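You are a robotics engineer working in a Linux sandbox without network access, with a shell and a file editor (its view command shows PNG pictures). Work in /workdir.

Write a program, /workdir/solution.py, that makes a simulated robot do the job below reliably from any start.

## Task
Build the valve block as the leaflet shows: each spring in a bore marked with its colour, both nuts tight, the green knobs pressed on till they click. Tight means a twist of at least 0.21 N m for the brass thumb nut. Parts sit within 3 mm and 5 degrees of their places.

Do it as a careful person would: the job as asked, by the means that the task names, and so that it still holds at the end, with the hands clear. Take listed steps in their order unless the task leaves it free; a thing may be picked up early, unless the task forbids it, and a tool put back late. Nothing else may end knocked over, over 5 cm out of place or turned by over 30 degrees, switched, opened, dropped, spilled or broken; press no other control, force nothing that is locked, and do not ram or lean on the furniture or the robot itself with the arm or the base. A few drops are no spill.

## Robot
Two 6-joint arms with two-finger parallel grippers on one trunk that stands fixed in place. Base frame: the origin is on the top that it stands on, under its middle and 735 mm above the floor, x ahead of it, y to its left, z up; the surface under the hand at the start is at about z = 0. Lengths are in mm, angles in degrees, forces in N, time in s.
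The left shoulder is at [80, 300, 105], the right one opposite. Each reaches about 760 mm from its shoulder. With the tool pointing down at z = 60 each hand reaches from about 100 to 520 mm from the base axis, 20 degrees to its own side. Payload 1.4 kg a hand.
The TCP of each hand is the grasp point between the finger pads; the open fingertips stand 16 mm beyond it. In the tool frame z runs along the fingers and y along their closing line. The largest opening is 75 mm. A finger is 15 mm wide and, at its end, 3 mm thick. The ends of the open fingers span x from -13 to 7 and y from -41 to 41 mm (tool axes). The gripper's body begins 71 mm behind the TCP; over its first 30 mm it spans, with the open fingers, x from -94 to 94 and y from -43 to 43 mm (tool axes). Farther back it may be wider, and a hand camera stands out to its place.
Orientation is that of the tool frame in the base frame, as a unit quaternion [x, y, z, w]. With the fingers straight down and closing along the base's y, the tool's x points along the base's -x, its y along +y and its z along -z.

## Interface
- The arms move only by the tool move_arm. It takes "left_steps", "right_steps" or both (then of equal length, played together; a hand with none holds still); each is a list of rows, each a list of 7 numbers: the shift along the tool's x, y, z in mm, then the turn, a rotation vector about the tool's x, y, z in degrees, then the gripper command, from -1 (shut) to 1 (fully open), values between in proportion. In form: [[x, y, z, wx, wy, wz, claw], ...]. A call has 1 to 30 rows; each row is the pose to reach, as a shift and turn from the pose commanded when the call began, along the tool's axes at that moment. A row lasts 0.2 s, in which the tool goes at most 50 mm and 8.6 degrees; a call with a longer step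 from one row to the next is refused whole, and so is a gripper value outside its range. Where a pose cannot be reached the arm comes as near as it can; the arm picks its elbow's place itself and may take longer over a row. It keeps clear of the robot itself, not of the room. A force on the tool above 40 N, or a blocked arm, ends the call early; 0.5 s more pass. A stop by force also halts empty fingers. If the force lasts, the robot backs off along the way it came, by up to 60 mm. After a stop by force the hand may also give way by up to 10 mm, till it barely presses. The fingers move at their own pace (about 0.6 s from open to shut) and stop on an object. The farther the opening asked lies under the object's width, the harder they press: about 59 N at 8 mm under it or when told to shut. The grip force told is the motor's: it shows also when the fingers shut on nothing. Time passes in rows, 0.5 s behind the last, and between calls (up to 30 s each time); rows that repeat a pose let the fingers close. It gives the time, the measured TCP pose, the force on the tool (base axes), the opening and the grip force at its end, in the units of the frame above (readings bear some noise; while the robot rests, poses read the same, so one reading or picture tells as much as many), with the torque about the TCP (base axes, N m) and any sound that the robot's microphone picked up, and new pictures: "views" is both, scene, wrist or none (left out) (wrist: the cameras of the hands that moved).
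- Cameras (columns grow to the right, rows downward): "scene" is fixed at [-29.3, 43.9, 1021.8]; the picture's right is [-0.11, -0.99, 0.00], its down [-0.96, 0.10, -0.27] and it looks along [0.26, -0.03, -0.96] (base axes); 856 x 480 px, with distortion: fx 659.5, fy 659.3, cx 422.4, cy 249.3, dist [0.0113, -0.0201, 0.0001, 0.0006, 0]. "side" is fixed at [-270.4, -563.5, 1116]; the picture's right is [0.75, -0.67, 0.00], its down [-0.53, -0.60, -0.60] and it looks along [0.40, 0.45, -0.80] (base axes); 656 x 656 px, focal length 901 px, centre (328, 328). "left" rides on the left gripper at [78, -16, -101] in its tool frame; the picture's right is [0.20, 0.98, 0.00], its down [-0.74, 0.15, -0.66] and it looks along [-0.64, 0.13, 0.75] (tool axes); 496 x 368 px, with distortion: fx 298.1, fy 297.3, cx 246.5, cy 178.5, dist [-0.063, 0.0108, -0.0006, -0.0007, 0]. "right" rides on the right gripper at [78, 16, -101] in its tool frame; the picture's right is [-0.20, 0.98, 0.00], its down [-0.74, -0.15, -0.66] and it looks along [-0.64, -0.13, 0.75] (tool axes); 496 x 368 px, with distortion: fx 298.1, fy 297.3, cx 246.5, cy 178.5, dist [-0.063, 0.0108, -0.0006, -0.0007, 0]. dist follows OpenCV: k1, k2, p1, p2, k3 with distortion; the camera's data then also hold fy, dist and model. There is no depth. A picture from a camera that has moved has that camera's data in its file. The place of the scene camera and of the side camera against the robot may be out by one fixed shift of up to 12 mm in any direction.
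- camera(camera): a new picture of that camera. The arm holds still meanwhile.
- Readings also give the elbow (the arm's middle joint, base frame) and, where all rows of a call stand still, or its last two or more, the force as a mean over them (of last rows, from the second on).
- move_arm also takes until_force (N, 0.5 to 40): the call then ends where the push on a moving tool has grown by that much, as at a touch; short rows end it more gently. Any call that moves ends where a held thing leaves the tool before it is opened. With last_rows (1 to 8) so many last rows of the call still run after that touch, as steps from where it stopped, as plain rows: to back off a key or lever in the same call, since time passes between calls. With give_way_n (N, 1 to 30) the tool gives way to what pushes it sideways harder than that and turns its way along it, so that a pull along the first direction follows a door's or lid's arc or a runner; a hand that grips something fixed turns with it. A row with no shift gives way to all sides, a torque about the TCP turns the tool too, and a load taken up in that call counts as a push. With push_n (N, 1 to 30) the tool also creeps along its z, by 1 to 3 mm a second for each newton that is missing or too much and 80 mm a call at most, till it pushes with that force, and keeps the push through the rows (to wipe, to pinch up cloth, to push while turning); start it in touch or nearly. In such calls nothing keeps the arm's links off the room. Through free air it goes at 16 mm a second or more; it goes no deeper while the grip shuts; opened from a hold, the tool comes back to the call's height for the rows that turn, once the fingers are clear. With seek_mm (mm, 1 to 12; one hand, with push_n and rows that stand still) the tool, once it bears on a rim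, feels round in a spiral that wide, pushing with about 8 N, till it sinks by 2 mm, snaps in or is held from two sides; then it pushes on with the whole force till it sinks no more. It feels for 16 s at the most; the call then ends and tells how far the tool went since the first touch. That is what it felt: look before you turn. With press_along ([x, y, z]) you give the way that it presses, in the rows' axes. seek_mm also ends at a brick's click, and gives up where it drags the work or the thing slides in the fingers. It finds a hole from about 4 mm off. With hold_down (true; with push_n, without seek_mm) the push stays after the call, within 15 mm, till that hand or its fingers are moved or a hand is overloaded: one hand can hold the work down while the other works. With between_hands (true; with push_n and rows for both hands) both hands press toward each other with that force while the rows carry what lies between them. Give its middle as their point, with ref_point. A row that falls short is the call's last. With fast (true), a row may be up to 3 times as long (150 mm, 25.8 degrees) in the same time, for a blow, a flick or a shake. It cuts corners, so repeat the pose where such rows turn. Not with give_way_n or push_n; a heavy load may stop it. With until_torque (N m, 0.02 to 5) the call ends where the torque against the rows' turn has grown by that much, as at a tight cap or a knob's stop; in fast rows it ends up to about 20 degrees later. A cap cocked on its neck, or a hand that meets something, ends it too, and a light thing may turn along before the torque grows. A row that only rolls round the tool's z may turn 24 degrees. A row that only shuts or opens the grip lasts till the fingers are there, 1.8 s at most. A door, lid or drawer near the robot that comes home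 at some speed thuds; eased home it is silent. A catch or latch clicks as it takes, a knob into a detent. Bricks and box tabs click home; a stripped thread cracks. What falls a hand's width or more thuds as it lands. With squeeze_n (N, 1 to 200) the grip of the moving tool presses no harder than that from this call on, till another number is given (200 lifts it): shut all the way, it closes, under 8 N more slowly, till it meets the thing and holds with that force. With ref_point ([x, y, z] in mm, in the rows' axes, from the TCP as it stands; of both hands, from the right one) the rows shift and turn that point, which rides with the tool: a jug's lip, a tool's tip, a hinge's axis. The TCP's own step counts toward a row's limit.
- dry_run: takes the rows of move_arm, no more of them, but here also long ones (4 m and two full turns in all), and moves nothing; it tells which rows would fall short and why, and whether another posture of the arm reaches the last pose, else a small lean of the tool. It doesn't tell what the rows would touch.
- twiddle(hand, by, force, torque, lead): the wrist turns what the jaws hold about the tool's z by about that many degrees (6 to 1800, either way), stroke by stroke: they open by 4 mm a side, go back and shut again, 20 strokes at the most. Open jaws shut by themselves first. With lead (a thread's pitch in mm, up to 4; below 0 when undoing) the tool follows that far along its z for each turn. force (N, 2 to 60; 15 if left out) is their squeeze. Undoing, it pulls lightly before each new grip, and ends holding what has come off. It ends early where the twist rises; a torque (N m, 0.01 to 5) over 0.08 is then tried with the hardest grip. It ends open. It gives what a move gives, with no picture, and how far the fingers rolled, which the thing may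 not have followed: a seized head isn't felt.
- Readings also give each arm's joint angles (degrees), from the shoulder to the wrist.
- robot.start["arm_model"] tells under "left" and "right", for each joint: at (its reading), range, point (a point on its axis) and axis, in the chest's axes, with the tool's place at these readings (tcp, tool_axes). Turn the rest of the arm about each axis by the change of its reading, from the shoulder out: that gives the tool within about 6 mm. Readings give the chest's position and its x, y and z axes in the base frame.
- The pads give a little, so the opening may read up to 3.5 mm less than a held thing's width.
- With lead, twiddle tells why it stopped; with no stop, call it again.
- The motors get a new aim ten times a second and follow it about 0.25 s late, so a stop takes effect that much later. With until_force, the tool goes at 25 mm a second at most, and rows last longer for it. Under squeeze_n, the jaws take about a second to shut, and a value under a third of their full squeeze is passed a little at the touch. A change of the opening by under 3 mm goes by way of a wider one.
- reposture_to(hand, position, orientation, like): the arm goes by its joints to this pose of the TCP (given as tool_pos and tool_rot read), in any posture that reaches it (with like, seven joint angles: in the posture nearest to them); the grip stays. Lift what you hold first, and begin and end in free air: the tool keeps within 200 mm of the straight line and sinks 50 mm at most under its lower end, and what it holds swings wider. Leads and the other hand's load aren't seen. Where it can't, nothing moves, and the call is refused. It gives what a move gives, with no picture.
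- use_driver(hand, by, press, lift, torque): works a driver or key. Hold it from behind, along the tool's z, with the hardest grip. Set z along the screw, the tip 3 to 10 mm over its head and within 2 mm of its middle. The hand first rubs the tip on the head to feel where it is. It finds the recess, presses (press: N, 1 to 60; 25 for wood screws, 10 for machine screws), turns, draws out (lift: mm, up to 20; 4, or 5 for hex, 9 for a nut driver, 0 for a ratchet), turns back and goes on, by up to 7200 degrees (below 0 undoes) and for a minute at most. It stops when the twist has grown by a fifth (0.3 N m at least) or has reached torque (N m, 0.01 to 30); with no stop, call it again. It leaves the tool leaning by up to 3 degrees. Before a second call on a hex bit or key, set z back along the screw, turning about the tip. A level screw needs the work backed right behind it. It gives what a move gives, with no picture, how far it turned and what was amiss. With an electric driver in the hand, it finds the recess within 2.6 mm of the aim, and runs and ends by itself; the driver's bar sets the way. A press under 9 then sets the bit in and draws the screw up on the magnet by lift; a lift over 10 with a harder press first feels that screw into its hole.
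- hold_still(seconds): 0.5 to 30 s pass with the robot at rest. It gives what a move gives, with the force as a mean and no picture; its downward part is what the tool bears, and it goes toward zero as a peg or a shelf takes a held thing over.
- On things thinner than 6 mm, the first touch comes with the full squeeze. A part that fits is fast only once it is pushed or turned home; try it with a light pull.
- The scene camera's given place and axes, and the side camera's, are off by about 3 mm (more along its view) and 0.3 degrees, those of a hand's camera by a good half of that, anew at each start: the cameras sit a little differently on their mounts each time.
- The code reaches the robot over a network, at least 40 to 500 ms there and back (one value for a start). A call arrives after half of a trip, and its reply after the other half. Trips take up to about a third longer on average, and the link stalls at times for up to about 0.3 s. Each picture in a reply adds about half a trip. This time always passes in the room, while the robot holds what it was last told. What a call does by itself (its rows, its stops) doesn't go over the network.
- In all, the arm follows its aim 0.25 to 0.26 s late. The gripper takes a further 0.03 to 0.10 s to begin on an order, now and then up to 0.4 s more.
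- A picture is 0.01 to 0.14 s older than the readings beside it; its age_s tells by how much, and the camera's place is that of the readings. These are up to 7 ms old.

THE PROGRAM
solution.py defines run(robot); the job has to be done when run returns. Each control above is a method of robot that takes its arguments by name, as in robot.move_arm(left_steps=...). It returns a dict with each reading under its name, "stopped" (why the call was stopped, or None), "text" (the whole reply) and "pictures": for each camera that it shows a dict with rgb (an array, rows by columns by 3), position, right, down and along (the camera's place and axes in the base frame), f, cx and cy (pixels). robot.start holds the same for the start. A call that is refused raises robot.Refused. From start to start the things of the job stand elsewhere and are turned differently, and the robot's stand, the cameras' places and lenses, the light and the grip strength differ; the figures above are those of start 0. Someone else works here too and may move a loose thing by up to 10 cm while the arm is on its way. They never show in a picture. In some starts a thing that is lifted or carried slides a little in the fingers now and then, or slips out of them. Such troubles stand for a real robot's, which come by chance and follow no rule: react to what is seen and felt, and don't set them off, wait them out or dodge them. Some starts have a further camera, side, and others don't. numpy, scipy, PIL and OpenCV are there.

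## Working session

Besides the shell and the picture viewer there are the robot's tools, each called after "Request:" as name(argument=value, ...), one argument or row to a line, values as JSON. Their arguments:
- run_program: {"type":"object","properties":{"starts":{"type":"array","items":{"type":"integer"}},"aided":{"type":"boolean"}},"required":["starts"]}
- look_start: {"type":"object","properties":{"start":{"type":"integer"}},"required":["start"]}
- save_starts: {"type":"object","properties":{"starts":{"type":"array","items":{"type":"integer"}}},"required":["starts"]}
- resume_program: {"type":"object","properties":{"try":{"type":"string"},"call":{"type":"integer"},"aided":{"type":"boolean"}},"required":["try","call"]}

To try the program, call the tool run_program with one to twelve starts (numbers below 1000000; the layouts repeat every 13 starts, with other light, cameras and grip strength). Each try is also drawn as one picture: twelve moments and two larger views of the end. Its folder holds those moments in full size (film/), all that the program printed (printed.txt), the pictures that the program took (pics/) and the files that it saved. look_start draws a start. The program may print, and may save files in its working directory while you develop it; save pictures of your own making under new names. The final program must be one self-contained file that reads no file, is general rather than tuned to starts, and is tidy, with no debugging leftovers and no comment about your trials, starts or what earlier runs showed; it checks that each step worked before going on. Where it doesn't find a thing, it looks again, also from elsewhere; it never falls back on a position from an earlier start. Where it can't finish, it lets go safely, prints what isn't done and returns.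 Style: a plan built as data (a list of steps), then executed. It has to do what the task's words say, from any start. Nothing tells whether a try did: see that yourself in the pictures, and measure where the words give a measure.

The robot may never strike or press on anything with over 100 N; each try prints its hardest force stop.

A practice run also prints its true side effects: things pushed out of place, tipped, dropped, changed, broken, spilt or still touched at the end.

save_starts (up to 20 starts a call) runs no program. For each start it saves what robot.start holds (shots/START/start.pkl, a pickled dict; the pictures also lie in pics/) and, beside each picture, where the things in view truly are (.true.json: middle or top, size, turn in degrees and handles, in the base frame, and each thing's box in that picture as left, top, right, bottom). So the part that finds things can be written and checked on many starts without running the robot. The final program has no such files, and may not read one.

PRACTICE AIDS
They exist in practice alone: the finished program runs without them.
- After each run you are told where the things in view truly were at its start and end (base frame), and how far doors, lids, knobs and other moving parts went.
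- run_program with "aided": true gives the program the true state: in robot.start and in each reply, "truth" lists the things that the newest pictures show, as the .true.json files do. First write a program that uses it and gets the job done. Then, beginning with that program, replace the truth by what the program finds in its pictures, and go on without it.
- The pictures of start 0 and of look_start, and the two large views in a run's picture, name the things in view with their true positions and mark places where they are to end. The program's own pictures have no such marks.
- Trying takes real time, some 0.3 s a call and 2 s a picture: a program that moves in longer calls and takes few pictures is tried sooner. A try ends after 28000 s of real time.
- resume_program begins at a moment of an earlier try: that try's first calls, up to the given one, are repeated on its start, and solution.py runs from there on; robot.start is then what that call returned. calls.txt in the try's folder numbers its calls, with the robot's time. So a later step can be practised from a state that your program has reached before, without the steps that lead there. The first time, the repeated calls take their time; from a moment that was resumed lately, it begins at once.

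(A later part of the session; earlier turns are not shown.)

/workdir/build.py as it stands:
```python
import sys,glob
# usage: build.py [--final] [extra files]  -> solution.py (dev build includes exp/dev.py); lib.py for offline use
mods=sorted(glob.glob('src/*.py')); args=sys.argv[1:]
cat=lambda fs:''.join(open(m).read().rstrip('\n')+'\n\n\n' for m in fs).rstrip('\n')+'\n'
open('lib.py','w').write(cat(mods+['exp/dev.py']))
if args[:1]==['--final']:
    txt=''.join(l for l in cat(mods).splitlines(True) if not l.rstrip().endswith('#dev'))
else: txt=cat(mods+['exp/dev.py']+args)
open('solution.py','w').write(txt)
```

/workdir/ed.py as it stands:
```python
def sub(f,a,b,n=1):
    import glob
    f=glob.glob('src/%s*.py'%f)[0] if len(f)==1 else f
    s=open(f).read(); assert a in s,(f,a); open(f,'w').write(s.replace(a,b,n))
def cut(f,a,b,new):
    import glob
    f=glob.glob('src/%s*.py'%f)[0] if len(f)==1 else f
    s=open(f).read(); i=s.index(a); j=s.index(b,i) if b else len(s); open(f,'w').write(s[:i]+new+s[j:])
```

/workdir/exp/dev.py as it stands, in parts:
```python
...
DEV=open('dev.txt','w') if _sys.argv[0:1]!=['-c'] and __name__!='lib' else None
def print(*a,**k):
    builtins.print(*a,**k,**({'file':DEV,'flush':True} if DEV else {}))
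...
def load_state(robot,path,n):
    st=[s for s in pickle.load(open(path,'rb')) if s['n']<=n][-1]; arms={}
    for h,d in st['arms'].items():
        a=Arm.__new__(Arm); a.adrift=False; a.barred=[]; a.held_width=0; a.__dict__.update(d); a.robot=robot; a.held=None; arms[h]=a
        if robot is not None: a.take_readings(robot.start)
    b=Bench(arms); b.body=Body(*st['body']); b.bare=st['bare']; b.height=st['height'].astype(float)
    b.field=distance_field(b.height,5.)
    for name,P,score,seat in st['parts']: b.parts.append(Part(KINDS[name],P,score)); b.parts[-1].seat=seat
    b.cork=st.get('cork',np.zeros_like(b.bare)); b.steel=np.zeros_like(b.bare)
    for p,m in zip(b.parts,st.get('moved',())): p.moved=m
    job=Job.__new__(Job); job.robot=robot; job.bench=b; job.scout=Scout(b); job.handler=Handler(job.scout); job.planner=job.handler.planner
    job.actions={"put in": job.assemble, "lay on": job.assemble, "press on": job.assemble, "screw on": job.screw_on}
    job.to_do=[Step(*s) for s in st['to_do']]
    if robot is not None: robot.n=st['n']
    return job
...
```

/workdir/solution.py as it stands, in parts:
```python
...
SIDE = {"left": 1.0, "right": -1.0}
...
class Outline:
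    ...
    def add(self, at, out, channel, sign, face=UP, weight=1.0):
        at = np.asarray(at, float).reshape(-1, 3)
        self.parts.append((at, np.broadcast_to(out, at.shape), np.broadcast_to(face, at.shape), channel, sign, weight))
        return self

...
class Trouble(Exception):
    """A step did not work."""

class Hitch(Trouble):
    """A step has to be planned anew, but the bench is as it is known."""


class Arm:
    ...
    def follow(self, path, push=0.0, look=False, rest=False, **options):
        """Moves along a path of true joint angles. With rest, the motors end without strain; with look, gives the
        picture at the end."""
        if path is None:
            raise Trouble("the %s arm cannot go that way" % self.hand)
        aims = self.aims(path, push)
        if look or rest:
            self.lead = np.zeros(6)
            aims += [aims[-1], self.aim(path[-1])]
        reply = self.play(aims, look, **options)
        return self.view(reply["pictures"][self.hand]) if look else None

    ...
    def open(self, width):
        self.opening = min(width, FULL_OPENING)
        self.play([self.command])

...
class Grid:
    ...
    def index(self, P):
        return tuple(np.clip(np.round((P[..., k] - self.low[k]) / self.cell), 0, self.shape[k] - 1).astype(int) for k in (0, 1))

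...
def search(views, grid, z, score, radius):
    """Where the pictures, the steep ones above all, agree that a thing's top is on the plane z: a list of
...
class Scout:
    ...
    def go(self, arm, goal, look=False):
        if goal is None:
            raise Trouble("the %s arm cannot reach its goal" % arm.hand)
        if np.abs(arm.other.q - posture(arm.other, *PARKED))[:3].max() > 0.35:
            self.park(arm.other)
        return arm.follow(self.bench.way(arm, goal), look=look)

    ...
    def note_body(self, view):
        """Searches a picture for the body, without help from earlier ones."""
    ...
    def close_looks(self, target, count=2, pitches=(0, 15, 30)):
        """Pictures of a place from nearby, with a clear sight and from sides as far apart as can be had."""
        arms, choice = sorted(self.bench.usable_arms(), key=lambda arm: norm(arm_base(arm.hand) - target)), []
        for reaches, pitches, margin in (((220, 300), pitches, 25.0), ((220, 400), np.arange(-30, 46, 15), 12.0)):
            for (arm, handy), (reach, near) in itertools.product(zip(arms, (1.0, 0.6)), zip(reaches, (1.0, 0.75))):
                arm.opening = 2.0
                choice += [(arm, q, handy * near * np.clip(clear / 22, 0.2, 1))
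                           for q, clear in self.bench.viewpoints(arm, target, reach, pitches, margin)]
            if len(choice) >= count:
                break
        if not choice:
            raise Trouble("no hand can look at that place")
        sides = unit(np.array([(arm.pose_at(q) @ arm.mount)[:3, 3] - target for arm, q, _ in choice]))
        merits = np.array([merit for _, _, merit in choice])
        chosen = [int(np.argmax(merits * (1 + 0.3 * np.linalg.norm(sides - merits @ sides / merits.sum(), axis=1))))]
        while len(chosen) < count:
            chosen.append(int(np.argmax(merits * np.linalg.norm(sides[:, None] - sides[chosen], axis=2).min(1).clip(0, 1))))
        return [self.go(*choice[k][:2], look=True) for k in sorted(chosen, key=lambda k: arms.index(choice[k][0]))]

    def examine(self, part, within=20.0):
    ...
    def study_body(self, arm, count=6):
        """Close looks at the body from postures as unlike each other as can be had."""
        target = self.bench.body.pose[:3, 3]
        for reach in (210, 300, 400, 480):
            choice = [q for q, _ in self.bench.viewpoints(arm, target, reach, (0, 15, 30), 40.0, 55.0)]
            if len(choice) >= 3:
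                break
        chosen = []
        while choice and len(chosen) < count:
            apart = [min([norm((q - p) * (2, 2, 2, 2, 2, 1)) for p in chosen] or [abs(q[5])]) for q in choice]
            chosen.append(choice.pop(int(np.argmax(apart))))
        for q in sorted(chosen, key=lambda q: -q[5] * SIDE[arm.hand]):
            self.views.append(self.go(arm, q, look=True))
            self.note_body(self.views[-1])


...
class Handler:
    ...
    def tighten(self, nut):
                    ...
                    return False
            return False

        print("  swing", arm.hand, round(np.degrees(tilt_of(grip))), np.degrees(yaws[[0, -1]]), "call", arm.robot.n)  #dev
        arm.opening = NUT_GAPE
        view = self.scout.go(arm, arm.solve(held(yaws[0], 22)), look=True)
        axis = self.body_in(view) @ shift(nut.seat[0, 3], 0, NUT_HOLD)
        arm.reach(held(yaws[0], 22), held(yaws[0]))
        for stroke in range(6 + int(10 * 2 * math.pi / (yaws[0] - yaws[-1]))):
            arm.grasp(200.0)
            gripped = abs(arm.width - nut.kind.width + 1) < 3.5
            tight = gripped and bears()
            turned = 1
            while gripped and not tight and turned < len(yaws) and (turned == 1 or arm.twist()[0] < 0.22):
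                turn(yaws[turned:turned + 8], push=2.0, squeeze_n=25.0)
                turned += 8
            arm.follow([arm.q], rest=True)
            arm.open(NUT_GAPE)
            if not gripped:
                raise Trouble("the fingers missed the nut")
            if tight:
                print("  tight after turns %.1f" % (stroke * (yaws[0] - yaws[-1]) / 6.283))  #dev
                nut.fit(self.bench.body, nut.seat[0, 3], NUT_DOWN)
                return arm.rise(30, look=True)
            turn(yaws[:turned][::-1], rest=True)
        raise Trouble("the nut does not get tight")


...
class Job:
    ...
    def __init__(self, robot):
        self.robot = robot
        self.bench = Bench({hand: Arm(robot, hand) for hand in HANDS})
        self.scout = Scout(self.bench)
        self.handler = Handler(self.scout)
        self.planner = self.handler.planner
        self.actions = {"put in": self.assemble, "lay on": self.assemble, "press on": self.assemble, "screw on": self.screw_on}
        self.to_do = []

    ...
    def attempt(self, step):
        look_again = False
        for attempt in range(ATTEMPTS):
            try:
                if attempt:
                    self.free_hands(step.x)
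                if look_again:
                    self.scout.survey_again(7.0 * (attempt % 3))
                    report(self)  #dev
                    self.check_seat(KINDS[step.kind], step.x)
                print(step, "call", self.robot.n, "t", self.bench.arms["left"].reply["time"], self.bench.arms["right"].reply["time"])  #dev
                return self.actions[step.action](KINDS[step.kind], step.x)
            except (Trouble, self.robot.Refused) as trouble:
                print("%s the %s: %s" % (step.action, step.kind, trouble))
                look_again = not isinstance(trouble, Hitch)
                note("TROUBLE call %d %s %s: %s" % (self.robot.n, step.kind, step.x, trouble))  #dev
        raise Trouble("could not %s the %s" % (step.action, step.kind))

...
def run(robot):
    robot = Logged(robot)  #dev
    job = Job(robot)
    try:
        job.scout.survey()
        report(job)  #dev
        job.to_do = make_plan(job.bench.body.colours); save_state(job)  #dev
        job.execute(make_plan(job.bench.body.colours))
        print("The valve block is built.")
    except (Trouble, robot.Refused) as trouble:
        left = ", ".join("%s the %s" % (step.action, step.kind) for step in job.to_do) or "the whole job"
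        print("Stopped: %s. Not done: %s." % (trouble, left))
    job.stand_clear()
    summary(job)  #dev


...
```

```bash
cd /workdir; cat src/a_geom.py src/b_view.py
```

```text
import collections
import contextlib
import copy
import functools
import itertools
import math
import re

import cv2
import numpy as np
from scipy import ndimage
from scipy.spatial.transform import Rotation

HANDS = ("left", "right")
UP = np.array([0.0, 0.0, 1.0])
DOWN = np.diag([-1.0, 1.0, -1.0])


# ---------------------------------------------------------------- geometry

def rot(vec):
    return cv2.Rodrigues(np.asarray(vec, float))[0]


def rot_vec(R):
    return Rotation.from_matrix(R).as_rotvec()


def rot_x(a):
    c, s = math.cos(a), math.sin(a)
    return np.array([[1, 0, 0], [0, c, -s], [0, s, c]])


def rot_y(a):
    c, s = math.cos(a), math.sin(a)
    return np.array([[c, 0, s], [0, 1, 0], [-s, 0, c]])


def rot_z(a):
    c, s = math.cos(a), math.sin(a)
    return np.array([[c, -s, 0], [s, c, 0], [0, 0, 1]])


def frame(R=np.eye(3), p=(0, 0, 0)):
    F = np.eye(4)
    F[:3, :3], F[:3, 3] = R, p
    return F


def shift(x=0.0, y=0.0, z=0.0):
    return frame(p=(x, y, z))


def inv(F):
    return frame(F[:3, :3].T, -F[:3, :3].T @ F[:3, 3])


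def apply(F, points):
    return np.asarray(points, float) @ F[:3, :3].T + F[:3, 3]


def unit(v):
    return v / np.maximum(np.linalg.norm(v, axis=-1, keepdims=True), 1e-12)


def norm(v):
    return float(np.linalg.norm(v))


def wrap(a):
    return (a + math.pi) % (2 * math.pi) - math.pi


def nudge(F, x):
    """F moved by x[:3] and turned by x[3:] about its own origin, both in the outer axes."""
    return frame(rot(x[3:6]) @ F[:3, :3], F[:3, 3] + x[:3])


def gap(A, B):
    """The nudge that takes A to B."""
    return np.r_[B[:3, 3] - A[:3, 3], rot_vec(B[:3, :3] @ A[:3, :3].T)]


def yaw_of(F):
    return math.atan2(F[1, 0], F[0, 0])


def tilt_of(F):
    return math.acos(min(1.0, abs(F[2, 2])))


def tool_down(p, yaw, pitch=0.0):
    """The tool at p, its camera looking toward yaw, its fingers leaning that way by pitch."""
    return frame(rot_z(yaw) @ rot_y(-pitch) @ DOWN, p)


# ---------------------------------------------------------------- kinematics

SIDE = {"left": 1.0, "right": -1.0}
UPPER_ARM, FOREARM, WRIST_DROP = 264.0, (245.0, 60.0), 74.0
WRIST_IN_TOOL = np.array([-44.0, 0.0, -166.25])
JOINT_LOW = np.radians([-148, -88, -88, -88, -88, -118])
JOINT_HIGH = np.radians([148, 118, 85, 88, 88, 118])
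JOINT_YIELD = np.radians([0, 0.43, 0.1, 1.5, 1.5, 0]) / 300


def arm_base(hand):
    return np.array([60.0, 300.0 * SIDE[hand], 105.0])


def read_joints(hand, angles):
    a, s = angles, SIDE[hand]
    return np.radians([-s * a[0], a[1], a[3] - 90, a[4] - 90, s * (a[5] - 90), s * a[6]]) + [0, 0, 0, math.pi / 2, 0, 0]


def chain(hand, q):
    """The tool's pose, and a point on each joint's axis with that axis."""
    R0 = rot_z(q[0])
    R1, R2, R3 = R0 @ rot_y(q[1]), R0 @ rot_y(q[1] + q[2]), R0 @ rot_y(q[1] + q[2] + q[3] - math.pi / 2)
    R4 = R3 @ rot_x(q[4])
    R5 = R4 @ rot_z(q[5]) @ DOWN
    p0 = arm_base(hand)
    p1 = p0 + 20.0 * R0[:, 0]
    p2 = p1 + UPPER_ARM * R1[:, 2]
    p3 = p2 + FOREARM[0] * R2[:, 0] + FOREARM[1] * R2[:, 2]
    p4 = p3 - WRIST_DROP * R3[:, 2]
    side = R0[:, 1]
    return (frame(R5, p4 - R5 @ WRIST_IN_TOOL), np.array([p0, p1, p2, p3, p4, p4]),
            np.array([UP, side, side, side, R3[:, 0], R4[:, 2]]))


def forward(hand, q):
    return chain(hand, q)[0]


def jacobian(hand, q):
    F, points, axes = chain(hand, q)
    return np.hstack([np.cross(axes, F[:3, 3] - points), axes]).T


def inverse(hand, F):
    """Joint angles for a tool pose, elbow up, or None where the arm is too short."""
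    w = apply(F, WRIST_IN_TOOL) - arm_base(hand)
    q0 = math.atan2(w[1], w[0])
    M = rot_z(-q0) @ F[:3, :3] @ DOWN
    q4 = math.asin(max(-1.0, min(1.0, -M[1, 2])))
    pitch, q5 = math.atan2(M[0, 2], M[2, 2]), math.atan2(M[1, 0], M[1, 1])
    r = math.hypot(w[0], w[1]) - 20.0 + WRIST_DROP * math.sin(pitch)
    z = w[2] + WRIST_DROP * math.cos(pitch)
    fore, d = math.hypot(*FOREARM), math.hypot(r, z)
    c = (d * d - UPPER_ARM ** 2 - fore ** 2) / (2 * UPPER_ARM * fore)
    if abs(c) > 0.995:
        return None
    bend = math.acos(c)
    q1 = math.atan2(r, z) - math.atan2(fore * math.sin(bend), UPPER_ARM + fore * c)
    q2 = bend - math.atan2(*FOREARM)
    return np.array([q0, q1, q2, pitch - q1 - q2 + math.pi / 2, q4, q5])


def flex(q):
    """How far the joints yield to the arm's own weight, unseen by the motors."""
    hand = -157 * math.sin(q[1] + q[2] + q[3] - math.pi / 2) - 22 * math.cos(q[5])
    fore = hand + FOREARM[0] * math.cos(q[1] + q[2]) + FOREARM[1] * math.sin(q[1] + q[2])
    sideways = -83 * math.sin(q[4]) + 22 * math.sin(q[5])
    return JOINT_YIELD * (0, fore + UPPER_ARM * math.sin(q[1]), fore, hand, sideways, 0)


def joint_margin(q):
    return -1.0 if q is None else float(min((q - JOINT_LOW).min(), (JOINT_HIGH - q).min()))


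def read_pose(reply, hand):
    return frame(Rotation.from_quat(reply[hand + "_tool_rot"]).as_matrix(), reply[hand + "_tool_pos"])
# ---------------------------------------------------------------- pictures

class View:
    """A picture with its lens; pose is the camera's place in the base frame."""

    def __init__(self, picture, pose=None):
        self.raw, self.gains = np.asarray(picture["rgb"]), np.ones(3, np.float32)
        self.f = np.array([picture["f"], picture.get("fy", picture["f"])], float)
        self.c = np.array([picture["cx"], picture["cy"]], float)
        self.dist = np.array(picture.get("dist", np.zeros(5)), float)
        self.size = np.array(self.raw.shape[1::-1])
        self.free = np.ones(self.raw.shape[:2], np.float32)
        if pose is None:
            axes = np.array([picture["right"], picture["down"], picture["along"]], float).T
            pose = frame(Rotation.from_matrix(axes).as_matrix(), picture["position"])
        self.pose = pose

    @property
    def rgb(self):
        return cv2.transform(self.raw.astype(np.float32), np.diag(self.gains))

    def pixels(self, P):
        """Pixels of points given in the camera's own frame."""
        z = np.maximum(P[..., 2], 1.0)
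        x, y = np.clip(P[..., 0] / z, -1.6, 1.6), np.clip(P[..., 1] / z, -1.6, 1.6)
        k1, k2, p1, p2, k3 = self.dist
        r2 = x * x + y * y
        g = 1 + r2 * (k1 + r2 * (k2 + r2 * k3))
        u = x * g + 2 * p1 * x * y + p2 * (r2 + 2 * x * x)
        v = y * g + p1 * (r2 + 2 * y * y) + 2 * p2 * x * y
        return np.stack([u, v], -1) * self.f + self.c

    def project(self, P):
        return self.pixels(apply(inv(self.pose), P))

    def own_rays(self, uv):
        K = np.array([[self.f[0], 0, self.c[0]], [0, self.f[1], self.c[1]], [0, 0, 1]])
        xy = cv2.undistortPoints(np.asarray(uv, float).reshape(-1, 1, 2), K, self.dist)[:, 0]
        return unit(np.c_[xy, np.ones(len(xy))]).reshape(np.shape(uv)[:-1] + (3,))

    def rays(self, uv):
        return self.own_rays(uv) @ self.pose[:3, :3].T

    def on_plane(self, uv, z):
        d, o = self.rays(uv), self.pose[:3, 3]
        return o + d * ((z - o[2]) / np.minimum(d[..., 2:], -1e-3))

    def sees(self, uv):
        return sample(self.free, uv, 0.0) > 0.99

    def hide(self, points):
        """Takes what lies behind these points for unseen."""
        P = apply(inv(self.pose), points)
        hull = cv2.convexHull(np.round(self.pixels(P[P[:, 2] > 15])).astype(np.int32))
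        cv2.fillConvexPoly(self.free, hull, 0.0)
        cv2.polylines(self.free, [hull], True, 0.0, 7)

    def masked(self, free):
        view = copy.copy(self)
        view.free = free
        return view

    def balance(self, gain):
        """Evens out the colour cast by the grey gripper and the exposure by the bench's wood; where little wood
        shows, gain is kept. Gives the gain."""
        w, h = self.size
        grey = self.raw[int(0.82 * h):, int(0.32 * w):int(0.68 * w)].reshape(-1, 3)
        grey = grey[grey[:, 1] >= np.median(grey[:, 1])].mean(0) + 0.1
        self.gains = (grey[1] / grey).astype(np.float32)
        seen = self.rgb[::3, ::3][self.free[::3, ::3] > 0] + 1
        wood = (np.abs(seen / seen[:, 1:2] - WOOD / WOOD[1]) < 0.06).all(1) & (seen[:, 1] > 60)
        if wood.mean() > 0.15:
            gain = float(WOOD[1] / np.median(seen[wood, 1]))
        self.gains = self.gains * np.float32(gain)
        return gain

    def channel(self, name):
        return CHANNELS[name](self).astype(np.float32)


def sample(image, uv, outside=None):
    uv = np.asarray(uv, np.float32)
    flat = uv.reshape(-1, 2)
    if not len(flat):
        return np.zeros(uv.shape[:-1] + image.shape[2:], np.float32)
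    pad = -len(flat) % 512
    grid = np.vstack([flat, np.zeros((pad, 2), np.float32)]).reshape(-1, 512, 2)
    border = cv2.BORDER_REPLICATE if outside is None else cv2.BORDER_CONSTANT
    out = cv2.remap(image, grid, None, cv2.INTER_LINEAR, borderMode=border, borderValue=outside or 0.0)
    return out.reshape((-1,) + image.shape[2:])[:len(flat)].reshape(uv.shape[:-1] + image.shape[2:])


def _mix(view, weights):
    return cv2.transform(view.raw.astype(np.float32), (view.gains * np.array(weights, np.float32))[None])


def _share(view, weights):
    return _mix(view, weights) / (_mix(view, (1, 1, 1)) + 20.0)


def _tinted(view, red, blue, green):
    """1 where the ratios of red and of blue to green, and green itself, lie within these bounds."""
    r, g, b = cv2.split(cv2.GaussianBlur(view.rgb, (0, 0), 1.0))
    return (r > red[0] * g) & (r < red[1] * g) & (b > blue[0] * g) & (b < blue[1] * g) & (g > green[0]) & (g < green[1])


def _ringed(view):
    """High about thin dark lines on steel."""
    lines = cv2.morphologyEx(np.log(view.channel("light") + 10), cv2.MORPH_BLACKHAT, np.ones((5, 5))) > 0.3
    steel = cv2.blur(_tinted(view, (0.88, 1.11), (0.83, 1.2), (55, 500)).astype(np.float32), (9, 9))
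    return np.minimum(8 * cv2.GaussianBlur(lines * (steel > 0.3).astype(np.float32), (0, 0), 4), 1)


WOOD = np.array([161.5, 140.0, 106.0])
CHANNELS = {
    "light": lambda v: _mix(v, (0.33, 0.34, 0.33)),
    "red": lambda v: _mix(v, (1, -0.6, -0.4)),
    "green": lambda v: _mix(v, (-1, 1, 0)),
    "blue": lambda v: _mix(v, (-0.8, -0.2, 1)),
    "brass": lambda v: _mix(v, (-0.2, 1, -1)),
    "redness": lambda v: _share(v, (1, -1.5, 0.5)),
    "greenness": lambda v: _share(v, (-1, 1, 0)),
    "blueness": lambda v: np.minimum(_share(v, (-1, 0, 1)), _share(v, (0, -1.5, 1.5))),
    "brassness": lambda v: _share(v, (-0.25, 1.25, -1)) - 2 * np.maximum(_share(v, (-1, 1, 0)), 0),
    "warmth": lambda v: 300 * _share(v, (1, 0, -1)),
    "sheen": lambda v: 60 * np.log(_mix(v, (0, 0, 1)) + 10),
    "wood": lambda v: _tinted(v, (1.09, 1.22), (0.68, 0.82), (35, 235)),
    "cork": lambda v: _tinted(v, (1.27, 1.62), (0.5, 0.76), (25, 200)),
    "orange": lambda v: _tinted(v, (1.62, 2.3), (0.55, 0.82), (30, 160)),
    "steel": lambda v: _tinted(v, (0.9, 1.07), (0.88, 1.15), (85, 500)),
    "ringed": _ringed,
}


def blobs(mask, least, most=1e9):
    n, labels, stats, centres = cv2.connectedComponentsWithStats(mask.astype(np.uint8), connectivity=4)
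    return [(centres[k], stats[k, 4], labels == k) for k in range(1, n) if least <= stats[k, 4] <= most]


# ---------------------------------------------------------------- fitting outlines to edges

DARK_LINE = 2


class Outline:
    """Points on a thing's edges: at, out (the way across the edge), face (normal of the face that must be
    turned to the camera), the channel to look in, and whether it rises (1) or falls (-1) going out, does
    either (0), or has a DARK_LINE there."""

    def __init__(self, parts=()):
        self.parts = list(parts)

    def add(self, at, out, channel, sign, face=UP, weight=1.0):
        at = np.asarray(at, float).reshape(-1, 3)
        self.parts.append((at, np.broadcast_to(out, at.shape), np.broadcast_to(face, at.shape), channel, sign, weight))
        return self

    def line(self, a, b, out, n, *args, **kwargs):
        t = (np.arange(n)[:, None] + 0.5) / n
        return self.add(np.array(a) * (1 - t) + np.array(b) * t, np.array(out, float), *args, **kwargs)

    def circle(self, centre, radius, n, *args, **kwargs):
        return self.add(np.array(centre) + radius * ring(n), ring(n), *args, **kwargs)

    def cylinder(self, eye, low, high, radius, channel, sign=-1, ends=(True, True), weight=1.0):
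        """The silhouette of a cylinder about the z axis, as seen from eye."""
        flat = eye * (1, 1, 0)
        toward, limit = unit(flat), radius / max(norm(flat), 1e-6)
        for s in (1, -1) if limit < 1 else ():
            out = limit * toward + s * math.sqrt(1 - limit ** 2) * np.cross(UP, toward)
            self.line(radius * out + low * UP, radius * out + high * UP, out, int((high - low) / 2.5) + 2, channel, sign,
                      unit(flat - radius * out), weight)
        around = ring(int(3 * radius) + 6)
        for z, way, wanted in zip((low, high), (-1, 1), ends):
            rim = around[(around @ toward < limit) == ((eye[2] - z) * way > 0)]
            if wanted and len(rim):
                at, along = radius * rim + z * UP, np.cross(UP, rim)
                out = unit(np.cross(along, eye - at))
                out *= np.sign((out * (rim + way * UP)).sum(1, keepdims=True))
                face = np.cross(out, along)
                self.add(at, out, channel, sign, face * np.sign((face * (eye - at)).sum(1, keepdims=True)), weight)
        return self

    def join(self, other, F):
        """Adds another outline that stands at F."""
        self.parts += [(apply(F, at), out @ F[:3, :3].T, face @ F[:3, :3].T, *rest) for at, out, face, *rest in other.parts]
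        return self

    def patch(self, centre, u, v, nu, nv, *args, **kwargs):
        c, u, v = (np.array(a, float) for a in (centre, u, v))
        for s in (1, -1):
            self.line(c + s * v - 0.88 * u, c + s * v + 0.88 * u, unit(s * v), nu, *args, **kwargs)
            self.line(c + s * u - 0.7 * v, c + s * u + 0.7 * v, unit(s * u), nv, *args, **kwargs)
        return self


def ring(n):
    a = 2 * math.pi * (np.arange(n) + 0.5) / n
    return np.c_[np.cos(a), np.sin(a), np.zeros(n)]


def match_edges(view, outline, F, reach, least=3.0):
    """For the outline at F (camera frame): its points, and the edge found near each with normal and weight."""
    at, out, face = (np.vstack([p[k] for p in outline.parts]) for k in range(3))
    count = [len(p[0]) for p in outline.parts]
    names, sign, weight = (np.repeat([p[k] for p in outline.parts], count) for k in (3, 4, 5))
    P, R = apply(F, at), F[:3, :3]
    uv = view.pixels(P)
    along = view.pixels(P + 0.1 * np.cross(face, out) @ R.T) - uv
    normal = unit(along[:, ::-1] * (1, -1))
    normal *= np.sign(((view.pixels(P + 0.1 * out @ R.T) - uv) * normal).sum(1, keepdims=True))
    keep = ((face @ R.T * unit(P)).sum(1) < -0.12) & (P[:, 2] > 20)
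    keep &= view.sees(uv + 2 * normal) & view.sees(uv - 2 * normal)
    at, uv, normal, names, sign, weight = (a[keep] for a in (at, uv, normal, names, sign, weight))
    steps = np.arange(-reach - 1.5, reach + 1.51, 0.5)
    line = uv[:, None] + steps[:, None] * normal[:, None]
    side = 0.7 * normal[:, None, ::-1] * (1, -1)
    profile = np.zeros(line.shape[:2], np.float32)
    for name in set(names):
        m = names == name
        profile[m] = sum(sample(view.channel(name), line[m] + s * side[m]) for s in (-1, 0, 1)) / 3
    slope = (profile[:, 4:] - profile[:, :-4] + profile[:, 3:-1] - profile[:, 1:-3]) / 3
    groove = np.minimum(profile[:, 4:], profile[:, :-4]) - profile[:, 2:-2]
    groove = 2 * groove + (profile[:, 4:] + profile[:, :-4]) / 2 - profile[:, 2:-2]
    slope = np.select([sign[:, None] == 0, sign[:, None] == DARK_LINE], [np.abs(slope), groove], slope * sign[:, None])
    slope = slope * view.sees(line[:, 2:-2])
    steps = steps[2:-2]
    peak = (slope[:, 1:-1] >= slope[:, :-2]) & (slope[:, 1:-1] > slope[:, 2:])
    k = np.argmax(slope[:, 1:-1] * peak * (1 - 0.5 * (steps[1:-1] / reach) ** 2), 1) + 1
    i = np.arange(len(k))
    a, b, c = slope[i, k - 1], slope[i, k], slope[i, k + 1]
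    offset = steps[k] + 0.25 * (a - c) / np.minimum(a - 2 * b + c, -1e-6)
    found = peak[i, k - 1] & (b > least)
    return at, uv + np.clip(offset, -reach, reach)[:, None] * normal, normal, weight * found * np.minimum(1.0, b / (3 * least))


class Fit:
    """A fitted pose in the base frame, the share and count of seen points that lie on edges, and what the edges tell."""

    def __init__(self, pose, share, count, info):
        self.pose, self.share, self.count, self.info = pose, share, count, info


def fit_outline(views, outline, start, spread, reaches=(6, 4, 2.5, 2), prior=None, noise=0.8):
    """Moves the outline from start onto the edges in one or more pictures; spread is how far from the prior it may
    be (six standard deviations, or a covariance). outline may be a function of the camera's place in its frame."""
    views = views if isinstance(views, list) else [views]
    prior = start if prior is None else prior
    spread = np.asarray(spread, float)
    stiff = np.diag(spread ** -2.0) if spread.ndim == 1 else np.linalg.inv(spread)
    F = start
    for reach in reaches:
        shapes = [outline(apply(inv(F), view.pose[:3, 3])) if callable(outline) else outline for view in views]
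        matches = [match_edges(view, shape, inv(view.pose) @ F, reach) for view, shape in zip(views, shapes)]
        weight = np.concatenate([m[3] for m in matches])
        if (weight > 0).sum() < 4:
            return Fit(F, 0.0, 0, np.zeros((6, 6)))
        for scale in (0.6 * reach, 0.35 * reach, 0.25 * reach):
            miss, J = (np.concatenate(a) for a in zip(*[edge_misses(view, F, *m[:3]) for view, m in zip(views, matches)]))
            w = weight / (1 + (miss / scale) ** 2) ** 2 / noise ** 2
            info = J.T @ (J * w[:, None])
            F = nudge(F, np.linalg.solve(info + stiff, J.T @ (w * miss) - stiff @ gap(prior, F)))
    good = (weight > 0) & (np.abs(miss) < 0.8)
    return Fit(F, float(good.mean()), int(good.sum()), info)


def edge_misses(view, F, at, uv, normal):
    """How far each point lies from its edge, in pixels, and how that changes with a nudge of F."""
    to_camera, arm = inv(view.pose), at @ F[:3, :3].T
    P = apply(to_camera, arm + F[:3, 3])
    here = view.pixels(P)
    J = np.stack([((view.pixels(P + 0.01 * e) - here) * normal).sum(1) for e in to_camera[:3, :3].T], 1) / 0.01
    return ((uv - here) * normal).sum(1), np.hstack([J, np.cross(arm, J)])


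def fit_points(view, points, uv, start, spread, weight=1.0):
    """The pose near start at which a thing's points fall on the pixels uv."""
    F, stiff = start, np.diag(np.asarray(spread, float) ** -2.0)
    for _ in range(3):
        arm = points @ F[:3, :3].T
        here = view.project(arm + F[:3, 3])
        J = np.stack([view.project(arm + F[:3, 3] + 0.01 * e) - here for e in np.eye(3)], 2) / 0.01
        J = np.concatenate([J, np.cross(arm[:, None], J)], 2).reshape(-1, 6)
        F = nudge(F, np.linalg.solve(weight * J.T @ J + stiff, weight * J.T @ (uv - here).ravel() - stiff @ gap(start, F)))
    return F
```

```bash
cd /workdir && cat src/e_block.py src/f_calibrate.py src/g_search.py
```

```text
# ---------------------------------------------------------------- the valve body
# Its frame lies in the middle of its top face, x along the row of bores, z up.

BODY_HEIGHT = 50.0
HALF_LENGTH, HALF_WIDTH = 116.0, 25.0
BORES = (np.arange(4) - 1.5) * 38.0
STUDS, STUD_HEIGHT = (-100.0, 100.0), 32.0
TOP_MARKS = np.array([(x, y, 0.0) for x in BORES for y in (-19.5, 19.5)])
ACROSS = np.array([0.0, 1.0, 0.0])


def plate_edges(outline, z, channel, sign, weight=1.0):
    for s in (1, -1):
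        outline.line((-112, s * HALF_WIDTH, z), (112, s * HALF_WIDTH, z), (0, s, 0), 28, channel, sign, weight=weight)
        outline.line((s * HALF_LENGTH, -22, z), (s * HALF_LENGTH, 22, z), (s, 0, 0), 10, channel, sign, weight=weight)
    return outline


def body_outline(colours, covered=False):
    outline = Outline()
    for x, colour in zip(BORES, colours):
        for s in (1, -1):
            outline.patch((x, s * 25.1, -10), (12, 0, 0), (0, 0, 6.2), 8, 4, colour, -1, face=s * ACROSS)
            if not covered:
                outline.patch((x, s * 19.5, 0), (12, 0, 0), (0, 3.5, 0), 8, 3, colour, -1)
    return outline


def coloured_spots(view):
    spots = [(centre, "red") for centre, _, _ in blobs(view.channel("redness") * view.free > 0.22, 14, 4000)]
    return spots + [(centre, "blue") for centre, _, _ in blobs(view.channel("blueness") * view.free > 0.14, 14, 4000)]


def search_body(view):
    """Looks for the two rows of colour marks anywhere in a picture; gives the body's fit and its bores' colours."""
    spots = coloured_spots(view)
    if len(spots) < 8:
        return None
    uv, names = np.array([s[0] for s in spots]), np.array([s[1] for s in spots])
    flat = view.on_plane(uv, BODY_HEIGHT)[:, :2] @ (1, 1j)
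    model, found = TOP_MARKS[:, :2] @ (1, 1j), {}
    for i, j in zip(*np.nonzero((np.abs(np.abs(flat[:, None] - flat) - 39) < 12) & (names[:, None] == names))):
        expected = flat[i] + (model - model[2]) * (flat[j] - flat[i]) / 39j
        for _ in range(3):
            apart = np.abs(expected[:, None] - flat)
            pick, close = apart.argmin(1), apart.min(1) < 13
            if close.sum() < 5:
                break
            basis = np.c_[TOP_MARKS[:, :2], np.ones(8)]
            expected = basis @ np.linalg.lstsq(basis[close], flat[pick[close]], rcond=None)[0]
        if close.all() and len(set(pick)) == 8 and (names[pick[::2]] == names[pick[1::2]]).all():
            found[tuple(pick)] = None
    best = None
    for pick in map(list, found):
        middle, along = flat[pick].mean(), flat[pick[6:]].sum() - flat[pick[:2]].sum()
        start = frame(rot_z(np.angle(along)), (middle.real, middle.imag, BODY_HEIGHT))
        start = fit_points(view, TOP_MARKS, uv[pick], start, (60, 60, 60, 0.2, 0.2, 0.3))
        colours = [str(name) for name in names[pick[::2]]]
        fit = fit_outline(view, body_outline(colours), start, (30, 30, 30, 0.15, 0.15, 0.2), (3, 2.5, 2))
        if fit.count > 120 and tilt_of(fit.pose) < 0.4 and (best is None or fit.count > best[0].count):
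            best = fit, colours
    return best
# ---------------------------------------------------------------- calibrating the arms on what they see
# An arm's errors: six joint offsets, the shift (3) and tilt (2) of its stand, and the shift and turn of its camera.

JOINT_PLAY = np.radians([0.1, 0.06, 0.06, 0.08, 0.08, 0.25])
ARM_DOUBT = np.r_[np.radians([1.2, 1, 1.2, 4, 2, 4]), 1.5, 2, 1.5, np.radians([0.9, 1.2]), 0.35, 0.35, 0.35, np.radians([0.25] * 3)]
ERRORS = len(ARM_DOUBT)
STANDS_DIFFER = math.radians(0.5)


class Sighting:
    """A thing that stands level, as fitted in one picture; kept in the camera's frame."""

    def __init__(self, view, thing, fit):
        R = np.kron(np.eye(2), view.pose[:3, :3])
        self.view, self.thing, self.seen = view, thing, inv(view.pose) @ fit.pose
        self.doubt = np.linalg.inv(R.T @ fit.info @ R + np.diag([1e-4] * 3 + [0.1] * 3))


def arm_effects(arm, read, point):
    """How a thing at point seems to move with each of the arm's errors."""
    F, points, axes = chain(arm.hand, read + arm.offset)
    R, point, level = F[:3, :3].T, apply(inv(arm.stand), point), np.eye(2, 3)
    return np.vstack([np.hstack([np.cross(axes, point - points), axes]), np.eye(3, 6), np.hstack([np.cross(level, point), level]),
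                      np.hstack([R, 0 * R]), np.hstack([np.cross(R, point - apply(F, arm.mount[:3, 3])), R])]).T


def replace_view(view):
    view.pose = view.arm.pose_at(view.read + view.arm.offset) @ view.arm.mount


def arms_prior(arms):
    """Readings are about right in place, though not in angle, where the hand hangs straight ahead of its shoulder;
    and the two stands lean about alike."""
    W = np.zeros((2 * ERRORS, 2 * ERRORS))
    for k, arm in enumerate(arms.values()):
        home = tool_down(arm_base(arm.hand) + (320, 0, 0), 0.0)
        A = np.eye(ERRORS)
        A[6:9, :11] = arm_effects(arm, inverse(arm.hand, home) - arm.offset, home[:3, 3])[:3, :11]
        W[k * ERRORS:(k + 1) * ERRORS, k * ERRORS:(k + 1) * ERRORS] = A.T * ARM_DOUBT ** -2.0 @ A
    apart = (np.eye(2, 2 * ERRORS, 9) - np.eye(2, 2 * ERRORS, ERRORS + 9)) / STANDS_DIFFER
    W += apart.T @ apart
    return W, -W @ np.concatenate([np.r_[a.offset, gap(frame(), a.stand)[:5], gap(a.first_mount, a.mount)] for a in arms.values()])


def calibrate(arms, sightings):
    """Adjusts the arms' errors and the things' places until all sightings agree."""
    things = list(dict.fromkeys(s.thing for s in sightings))
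    own, size = 2 * ERRORS, 2 * ERRORS + 3 * len(things)
    for turn in range(10):
        H, g = 1e-5 * np.eye(size), np.zeros(size)
        H[:own, :own], g[:own] = arms_prior(arms)
        for s in sightings:
            replace_view(s.view)
            seen, R = s.view.pose @ s.seen, np.kron(np.eye(2), s.view.pose[:3, :3])
            effects = arm_effects(s.view.arm, s.view.read, seen[:3, 3])
            W = np.linalg.inv(R @ s.doubt @ R.T + effects[:, :6] * JOINT_PLAY ** 2 @ effects[:, :6].T
                              + np.diag([0.05] * 3 + [1e-6] * 3))
            miss, J = gap(seen, s.thing.pose), np.zeros((6, size))
            k, n = ERRORS * HANDS.index(s.view.arm.hand), own + 3 * things.index(s.thing)
            J[:, k:k + ERRORS], J[[0, 1, 5], [n, n + 1, n + 2]] = effects, -1
            if turn > 3:
                W = W / (1 + miss @ W @ miss / 12)
            H, g = H + J.T @ W @ J, g + J.T @ W @ miss
        x = np.linalg.solve(H, g)
        for arm, change in zip(arms.values(), x[:own].reshape(2, ERRORS)):
            arm.offset, arm.mount = arm.offset + change[:6], nudge(arm.mount, change[11:])
            arm.stand = nudge(arm.stand, np.r_[change[6:11], 0])
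        for thing, change in zip(things, x[own:].reshape(-1, 3)):
            thing.pose = nudge(thing.pose, np.r_[change[:2], 0, 0, 0, change[2]])
# ---------------------------------------------------------------- searching the bench

class Grid:
    """Cells on the bench between two corners."""

    def __init__(self, low, high, cell):
        self.low, self.cell = np.array(low, float), cell
        self.x, self.y = (np.arange(a, b, cell) for a, b in zip(low, high))
        self.shape = (len(self.x), len(self.y))

    def points(self, z, window=(slice(None), slice(None))):
        return np.stack(np.broadcast_arrays(self.x[window[0], None], self.y[None, window[1]], float(z)), -1)

    def index(self, P):
        return tuple(np.clip(np.round((P[..., k] - self.low[k]) / self.cell), 0, self.shape[k] - 1).astype(int) for k in (0, 1))

    def window(self, view):
        """The cells that a picture may show, no more than 55 degrees from straight below its camera."""
        w, h = view.size
        eye = view.pose[:3, 3]
        corners = view.on_plane(np.array([(0, 0), (w, 0), (0, h), (w, h), (w / 2, 0)], float), 0.0)
        corners = np.clip(np.vstack([corners, eye]), eye - 1.43 * eye[2], eye + 1.43 * eye[2])
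        return tuple(slice(a, b + 1) for a, b in zip(self.index(corners.min(0)), self.index(corners.max(0))))


class Plane:
    """A picture laid onto a level plane, for taking means over rings."""

    def __init__(self, view, grid, window, z):
        self.view, self.grid, self.window, self.z = view, grid, window, z
        rows, columns = (w.stop - w.start for w in window)
        x, y = (grid.low[k] + grid.cell * (window[k].start + 4 * np.arange(-(-n // 4)) + 1.5) for k, n in enumerate((rows, columns)))
        coarse = view.project(np.stack(np.broadcast_arrays(x[:, None], y, float(z)), -1)).astype(np.float32)
        self.uv = cv2.resize(coarse, None, fx=4, fy=4, interpolation=cv2.INTER_LINEAR)[:rows, :columns]
        self.seen, self.laid = self.lay(view.free), {}

    def at(self, z):
        return Plane(self.view, self.grid, self.window, z)

    def lay(self, image):
        return cv2.remap(image, self.uv, None, cv2.INTER_LINEAR)

    def mean(self, channel, inner, outer, power=1):
        """The mean of a channel over a ring about each cell; what the picture does not show counts as usual."""
        if channel not in self.laid:
            image = self.view.channel(channel)
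            self.laid[channel] = np.where(self.seen > 0.9, self.lay(image), np.median(image[:180:6, ::6]))
        r = np.arange(-int(outer / self.grid.cell), int(outer / self.grid.cell) + 1) * self.grid.cell
        r = np.hypot(r[:, None], r)
        kernel = np.clip(np.minimum(r - inner + 3 * (inner == 0), outer - r) / self.grid.cell + 0.5, 0, 1)
        return cv2.filter2D(self.laid[channel] ** power, -1, (kernel / kernel.sum()).astype(np.float32))

    def scatter(self, channel, inner, outer):
        return np.sqrt(np.maximum(self.mean(channel, inner, outer, 2) - self.mean(channel, inner, outer) ** 2, 0))


def least(*terms):
    return np.clip(np.minimum.reduce(terms), 0, 1)


def liner_score(top):
    rim, warmth = top.mean("sheen", 8.5, 11), top.mean("warmth", 8.5, 11)
    return least((rim - top.mean("sheen", 0, 6)) / 25, (rim - top.mean("sheen", 14, 17)) / 12,
                 (top.mean("warmth", 14, 17) - warmth) / 22, (26 - warmth) / 10)


def knob_score(top):
    green, around = top.mean("greenness", 0, 8), top.mean("greenness", 16, 20)
    return least(green / 0.1, (green - around) / 0.15, 2 - 3 * top.scatter("greenness", 0, 8) / np.maximum(green, 1e-3))


def nut_score(top):
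    brass = top.mean("brassness", 6, 10.5)
    return least((brass - top.mean("brassness", 17, 20)) / 0.12, 2 - 5 * top.scatter("brassness", 6, 10.5) / np.maximum(brass, 1e-3),
                 2 - top.scatter("brassness", 17, 20) / 0.03)


def spring_score(top, channel, level):
    middle = top.at(top.z - 6)
    colour, around = middle.mean(channel, 0, 6), middle.mean(channel, 14, 18)
    return least((colour - level) / 0.1, (colour - around) / 0.15, 2 - middle.scatter(channel, 14, 18) / 0.05)


def spool_score(top):
    planes = [top.at(top.z - drop) for drop in (4, 20, 36)]
    return least(*[(plane.mean("brassness", 0, 3) - 0.11) / 0.06 for plane in planes],
                 (top.at(top.z - 48).mean("cork", 11, 16) + planes[0].mean("wood", 9, 14)) / 0.4)


def mosaic(views, grid, z, channel, level=None):
    """Per cell: the sum of a channel over the pictures, or how many have it above a level, and how many show the cell."""
    total, count = np.zeros(grid.shape, np.float32), np.zeros(grid.shape, np.float32)
    for view in views:
        window = grid.window(view)
        plane = Plane(view, grid, window, z)
        laid = plane.lay(view.channel(channel))
        total[window] += (laid if level is None else laid > level) * plane.seen
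        count[window] += plane.seen
    return total, count


def search_plate(image, grid, likely):
    """The best of the likely places for a plate's shape in a map of its colour: a list of (score, x, y, yaw)."""
    r = np.arange(-int(135 / grid.cell), int(135 / grid.cell) + 1) * grid.cell
    best, yaws = np.zeros(grid.shape, np.float32), np.zeros(grid.shape)
    for yaw in np.radians(np.arange(0, 180, 3)):
        along = np.abs(r[:, None] * math.cos(yaw) + r * math.sin(yaw))
        across = np.abs(r * math.cos(yaw) - r[:, None] * math.sin(yaw))
        inside = (along < HALF_LENGTH - 2) & (across < HALF_WIDTH - 2) & ((across > 12) | (along > 70))
        around = (along < HALF_LENGTH + 14) & (across < HALF_WIDTH + 14) & ((along > HALF_LENGTH + 4) | (across > HALF_WIDTH + 4))
        score = cv2.filter2D(image, -1, (inside / inside.sum() - 1.5 * around / around.sum()).astype(np.float32),
                             borderType=cv2.BORDER_REPLICATE)
        yaws[score > best] = yaw
        best = np.maximum(best, score)
    return [(score, x, y, yaws[grid.index(np.array([x, y]))]) for score, x, y in peaks(best * likely, grid, 70.0, 0.12)[:5]]


def peaks(image, grid, apart, lowest):
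    """The highest places of a map, so far apart: a list of (height, x, y)."""
    found, image = [], image.copy()
    while image.max() > lowest and len(found) < 20:
        i, j = np.unravel_index(image.argmax(), grid.shape)
        found.append((float(image[i, j]), grid.x[i], grid.y[j]))
        cv2.circle(image, (int(j), int(i)), int(apart / grid.cell), 0, -1)
    return found


def search(views, grid, z, score, radius):
    """Where the pictures, the steep ones above all, agree that a thing's top is on the plane z: a list of
    (score, x, y), best first."""
    total, count = np.zeros(grid.shape, np.float32), np.zeros(grid.shape, np.float32)
    for view in views:
        window = grid.window(view)
        if min(w.stop - w.start for w in window) < 10:
            continue
        plane = Plane(view, grid, window, z)
        seen = cv2.erode(plane.seen, np.ones((int(1.6 * radius / grid.cell) | 1,) * 2)) > 0.99
        value, weight = score(plane) * seen, seen * unit(view.pose[:3, 3] - grid.points(z, window))[..., 2] ** 3
        total[window] += (0.9 * cv2.dilate(value, np.ones((int(5 / grid.cell) | 1,) * 2)) + 0.1 * value) * weight
        count[window] += weight
    return peaks(cv2.GaussianBlur(total / (count + 0.12), (0, 0), 1.5 / grid.cell), grid, max(1.6 * radius, 15), 0.15)
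```

```bash
cd /workdir && python3 - <<'E'
from ed import *
sub('j','''        return [self.go(*choice[k][:2], look=True) for k in sorted(chosen, key=lambda k: arms.index(choice[k][0]))]
''','''        views = self.looks_from([choice[k][:2] for k in sorted(chosen, key=lambda k: arms.index(choice[k][0]))])
        if not views:
            raise Trouble("no hand got to look at that place")
        return views

    def looks_from(self, viewpoints):
        """The pictures from those of these arms' postures that can be got to."""
        views = []
        for arm, q in viewpoints:
            with contextlib.suppress(NoWay, Hitch):
                views.append(self.go(arm, q, look=True))
        return views
''')
sub('j','''        for q in sorted(chosen, key=lambda q: -q[5] * SIDE[arm.hand]):
            self.views.append(self.go(arm, q, look=True))
            self.note_body(self.views[-1])''','''        for view in self.looks_from([(arm, q) for q in sorted(chosen, key=lambda q: -q[5] * SIDE[arm.hand])]):
            self.views.append(view)
            self.note_body(view)''')
sub('d','''class Hitch(Trouble):''','''class NoWay(Trouble):
    """An arm has no way to where it should go."""


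class Hitch(Trouble):''')
sub('d','raise Trouble("the %s arm cannot go that way" % self.hand)','raise NoWay("the %s arm cannot go that way" % self.hand)',2)
sub('j','raise Trouble("the %s arm cannot reach its goal" % arm.hand)','raise NoWay("the %s arm cannot reach its goal" % arm.hand)')
sub('l','raise Trouble("the %s arm cannot reach its goal" % arm.hand)','raise NoWay("the %s arm cannot reach its goal" % arm.hand)')
sub('m','''            except (Trouble, self.robot.Refused) as trouble:
                print("%s the %s: %s"''','''            except self.faults as trouble:
                traceback.print_exc(file=DEV)  #dev
                print("%s the %s: %s"''')
sub('m','''            except (Trouble, self.robot.Refused) as trouble:
                print("While''','''            except self.faults as trouble:
                print("While''')
sub('m','''    except (Trouble, robot.Refused) as trouble:''','''    except job.faults as trouble:''')
sub('m','''        self.robot = robot
        self.bench''','''        self.robot = robot  #dev
        self.faults = (Trouble, robot.Refused, ArithmeticError, LookupError, TypeError, ValueError, cv2.error)
        self.bench''')
sub('l','for stroke in range(6 + int','for _ in range(6 + int')
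sub('l','''                print("  tight after turns %.1f" % (stroke * (yaws[0] - yaws[-1]) / 6.283))  #dev''','''                print("  tight after turns %.1f" % (_ * (yaws[0] - yaws[-1]) / 6.283))  #dev''')
sub('exp/dev.py','job.robot=robot; job.bench=b;','job.robot=robot; job.faults=(Trouble,robot.Refused if robot else Trouble); job.bench=b;')
sub('m','traceback.print_exc(file=DEV)  #dev','isinstance(trouble, Trouble) or traceback.print_exc(file=DEV)  #dev')
E
cat > lint.py <<'E'
import ast,re,builtins,collections
src=open('solution.py').read(); T=ast.parse(src)
words=collections.Counter()
for n in ast.walk(T):
    if isinstance(n,ast.Name) and isinstance(n.ctx,ast.Load): words[n.id]+=1
    if isinstance(n,ast.Attribute) and isinstance(n.ctx,ast.Load): words[n.attr]+=1
top=set(dir(builtins))
for n in T.body:
    if isinstance(n,(ast.FunctionDef,ast.ClassDef)): top.add(n.name)
    elif isinstance(n,(ast.Import,ast.ImportFrom)): top|={a.asname or a.name for a in n.names}
    else: top|={m.id for m in ast.walk(n) if isinstance(m,ast.Name) and isinstance(m.ctx,ast.Store)}
print('unused top',[w for w in top-set(dir(builtins)) if not words[w]])
for n in ast.walk(T):
    if isinstance(n,ast.FunctionDef) and not words[n.name] and not n.name.startswith('__'): print('unused def',n.name)
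    if isinstance(n,ast.Attribute) and isinstance(n.ctx,ast.Store) and not words[n.attr]: print('unused attr',n.attr,n.lineno)
def funcs(body):
    for n in body:
        if isinstance(n,ast.FunctionDef): yield n
        elif isinstance(n,ast.ClassDef): yield from funcs(n.body)
for f in funcs(T.body):
    st={m.id for m in ast.walk(f) if isinstance(m,ast.Name) and isinstance(m.ctx,ast.Store)}|{m.arg for m in ast.walk(f) if isinstance(m,ast.arg)}|{m.name for m in ast.walk(f) if isinstance(m,(ast.FunctionDef,ast.ExceptHandler)) and m is not f and m.name}
    ld={m.id for m in ast.walk(f) if isinstance(m,ast.Name) and isinstance(m.ctx,ast.Load)}
    if st-ld-{'_','self'}: print('unused local',f.name,st-ld-{'_','self'})
    if ld-st-top: print('UNDEFINED',f.name,ld-st-top)
print('long lines',[(i+1,len(l)) for i,l in enumerate(src.splitlines()) if len(l)>140], 'lines',len(src.splitlines()))
print([l for l in src.splitlines() if re.search(r'#dev|open\(["\']|pickle|trial|\brun \d|start \d|layout',l)])
print([l.strip() for l in src.splitlines() if 'print(' in l and 'footprint' not in l])
ch=re.search(r'CHANNELS = \{(.*?)\n\}',src,re.S)[1]
print('channels',{k:src.count('"%s"'%k) for k in re.findall(r'"(\w+)":',ch)})
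E
python3 build.py --final && python3 lint.py
```

```text
unused top []
unused local liner_crown {'eye'}
unused local gasket_outline {'eye'}
unused local cover_crown {'eye'}
long lines [(1140, 144), (1324, 143), (1572, 156), (1828, 141), (2081, 143)] lines 2473
[]
['print("%s the %s: %s" % (step.action, step.kind, trouble))', 'print("While standing clear:", trouble)', 'print("The valve block is built.")', 'print("Stopped: %s. Not done: %s." % (trouble, left))']
channels {'light': 12, 'red': 6, 'green': 2, 'blue': 3, 'brass': 8, 'redness': 2, 'greenness': 5, 'blueness': 2, 'brassness': 8, 'warmth': 5, 'sheen': 5, 'wood': 4, 'cork': 3, 'orange': 2, 'steel': 3, 'ringed': 2}
```

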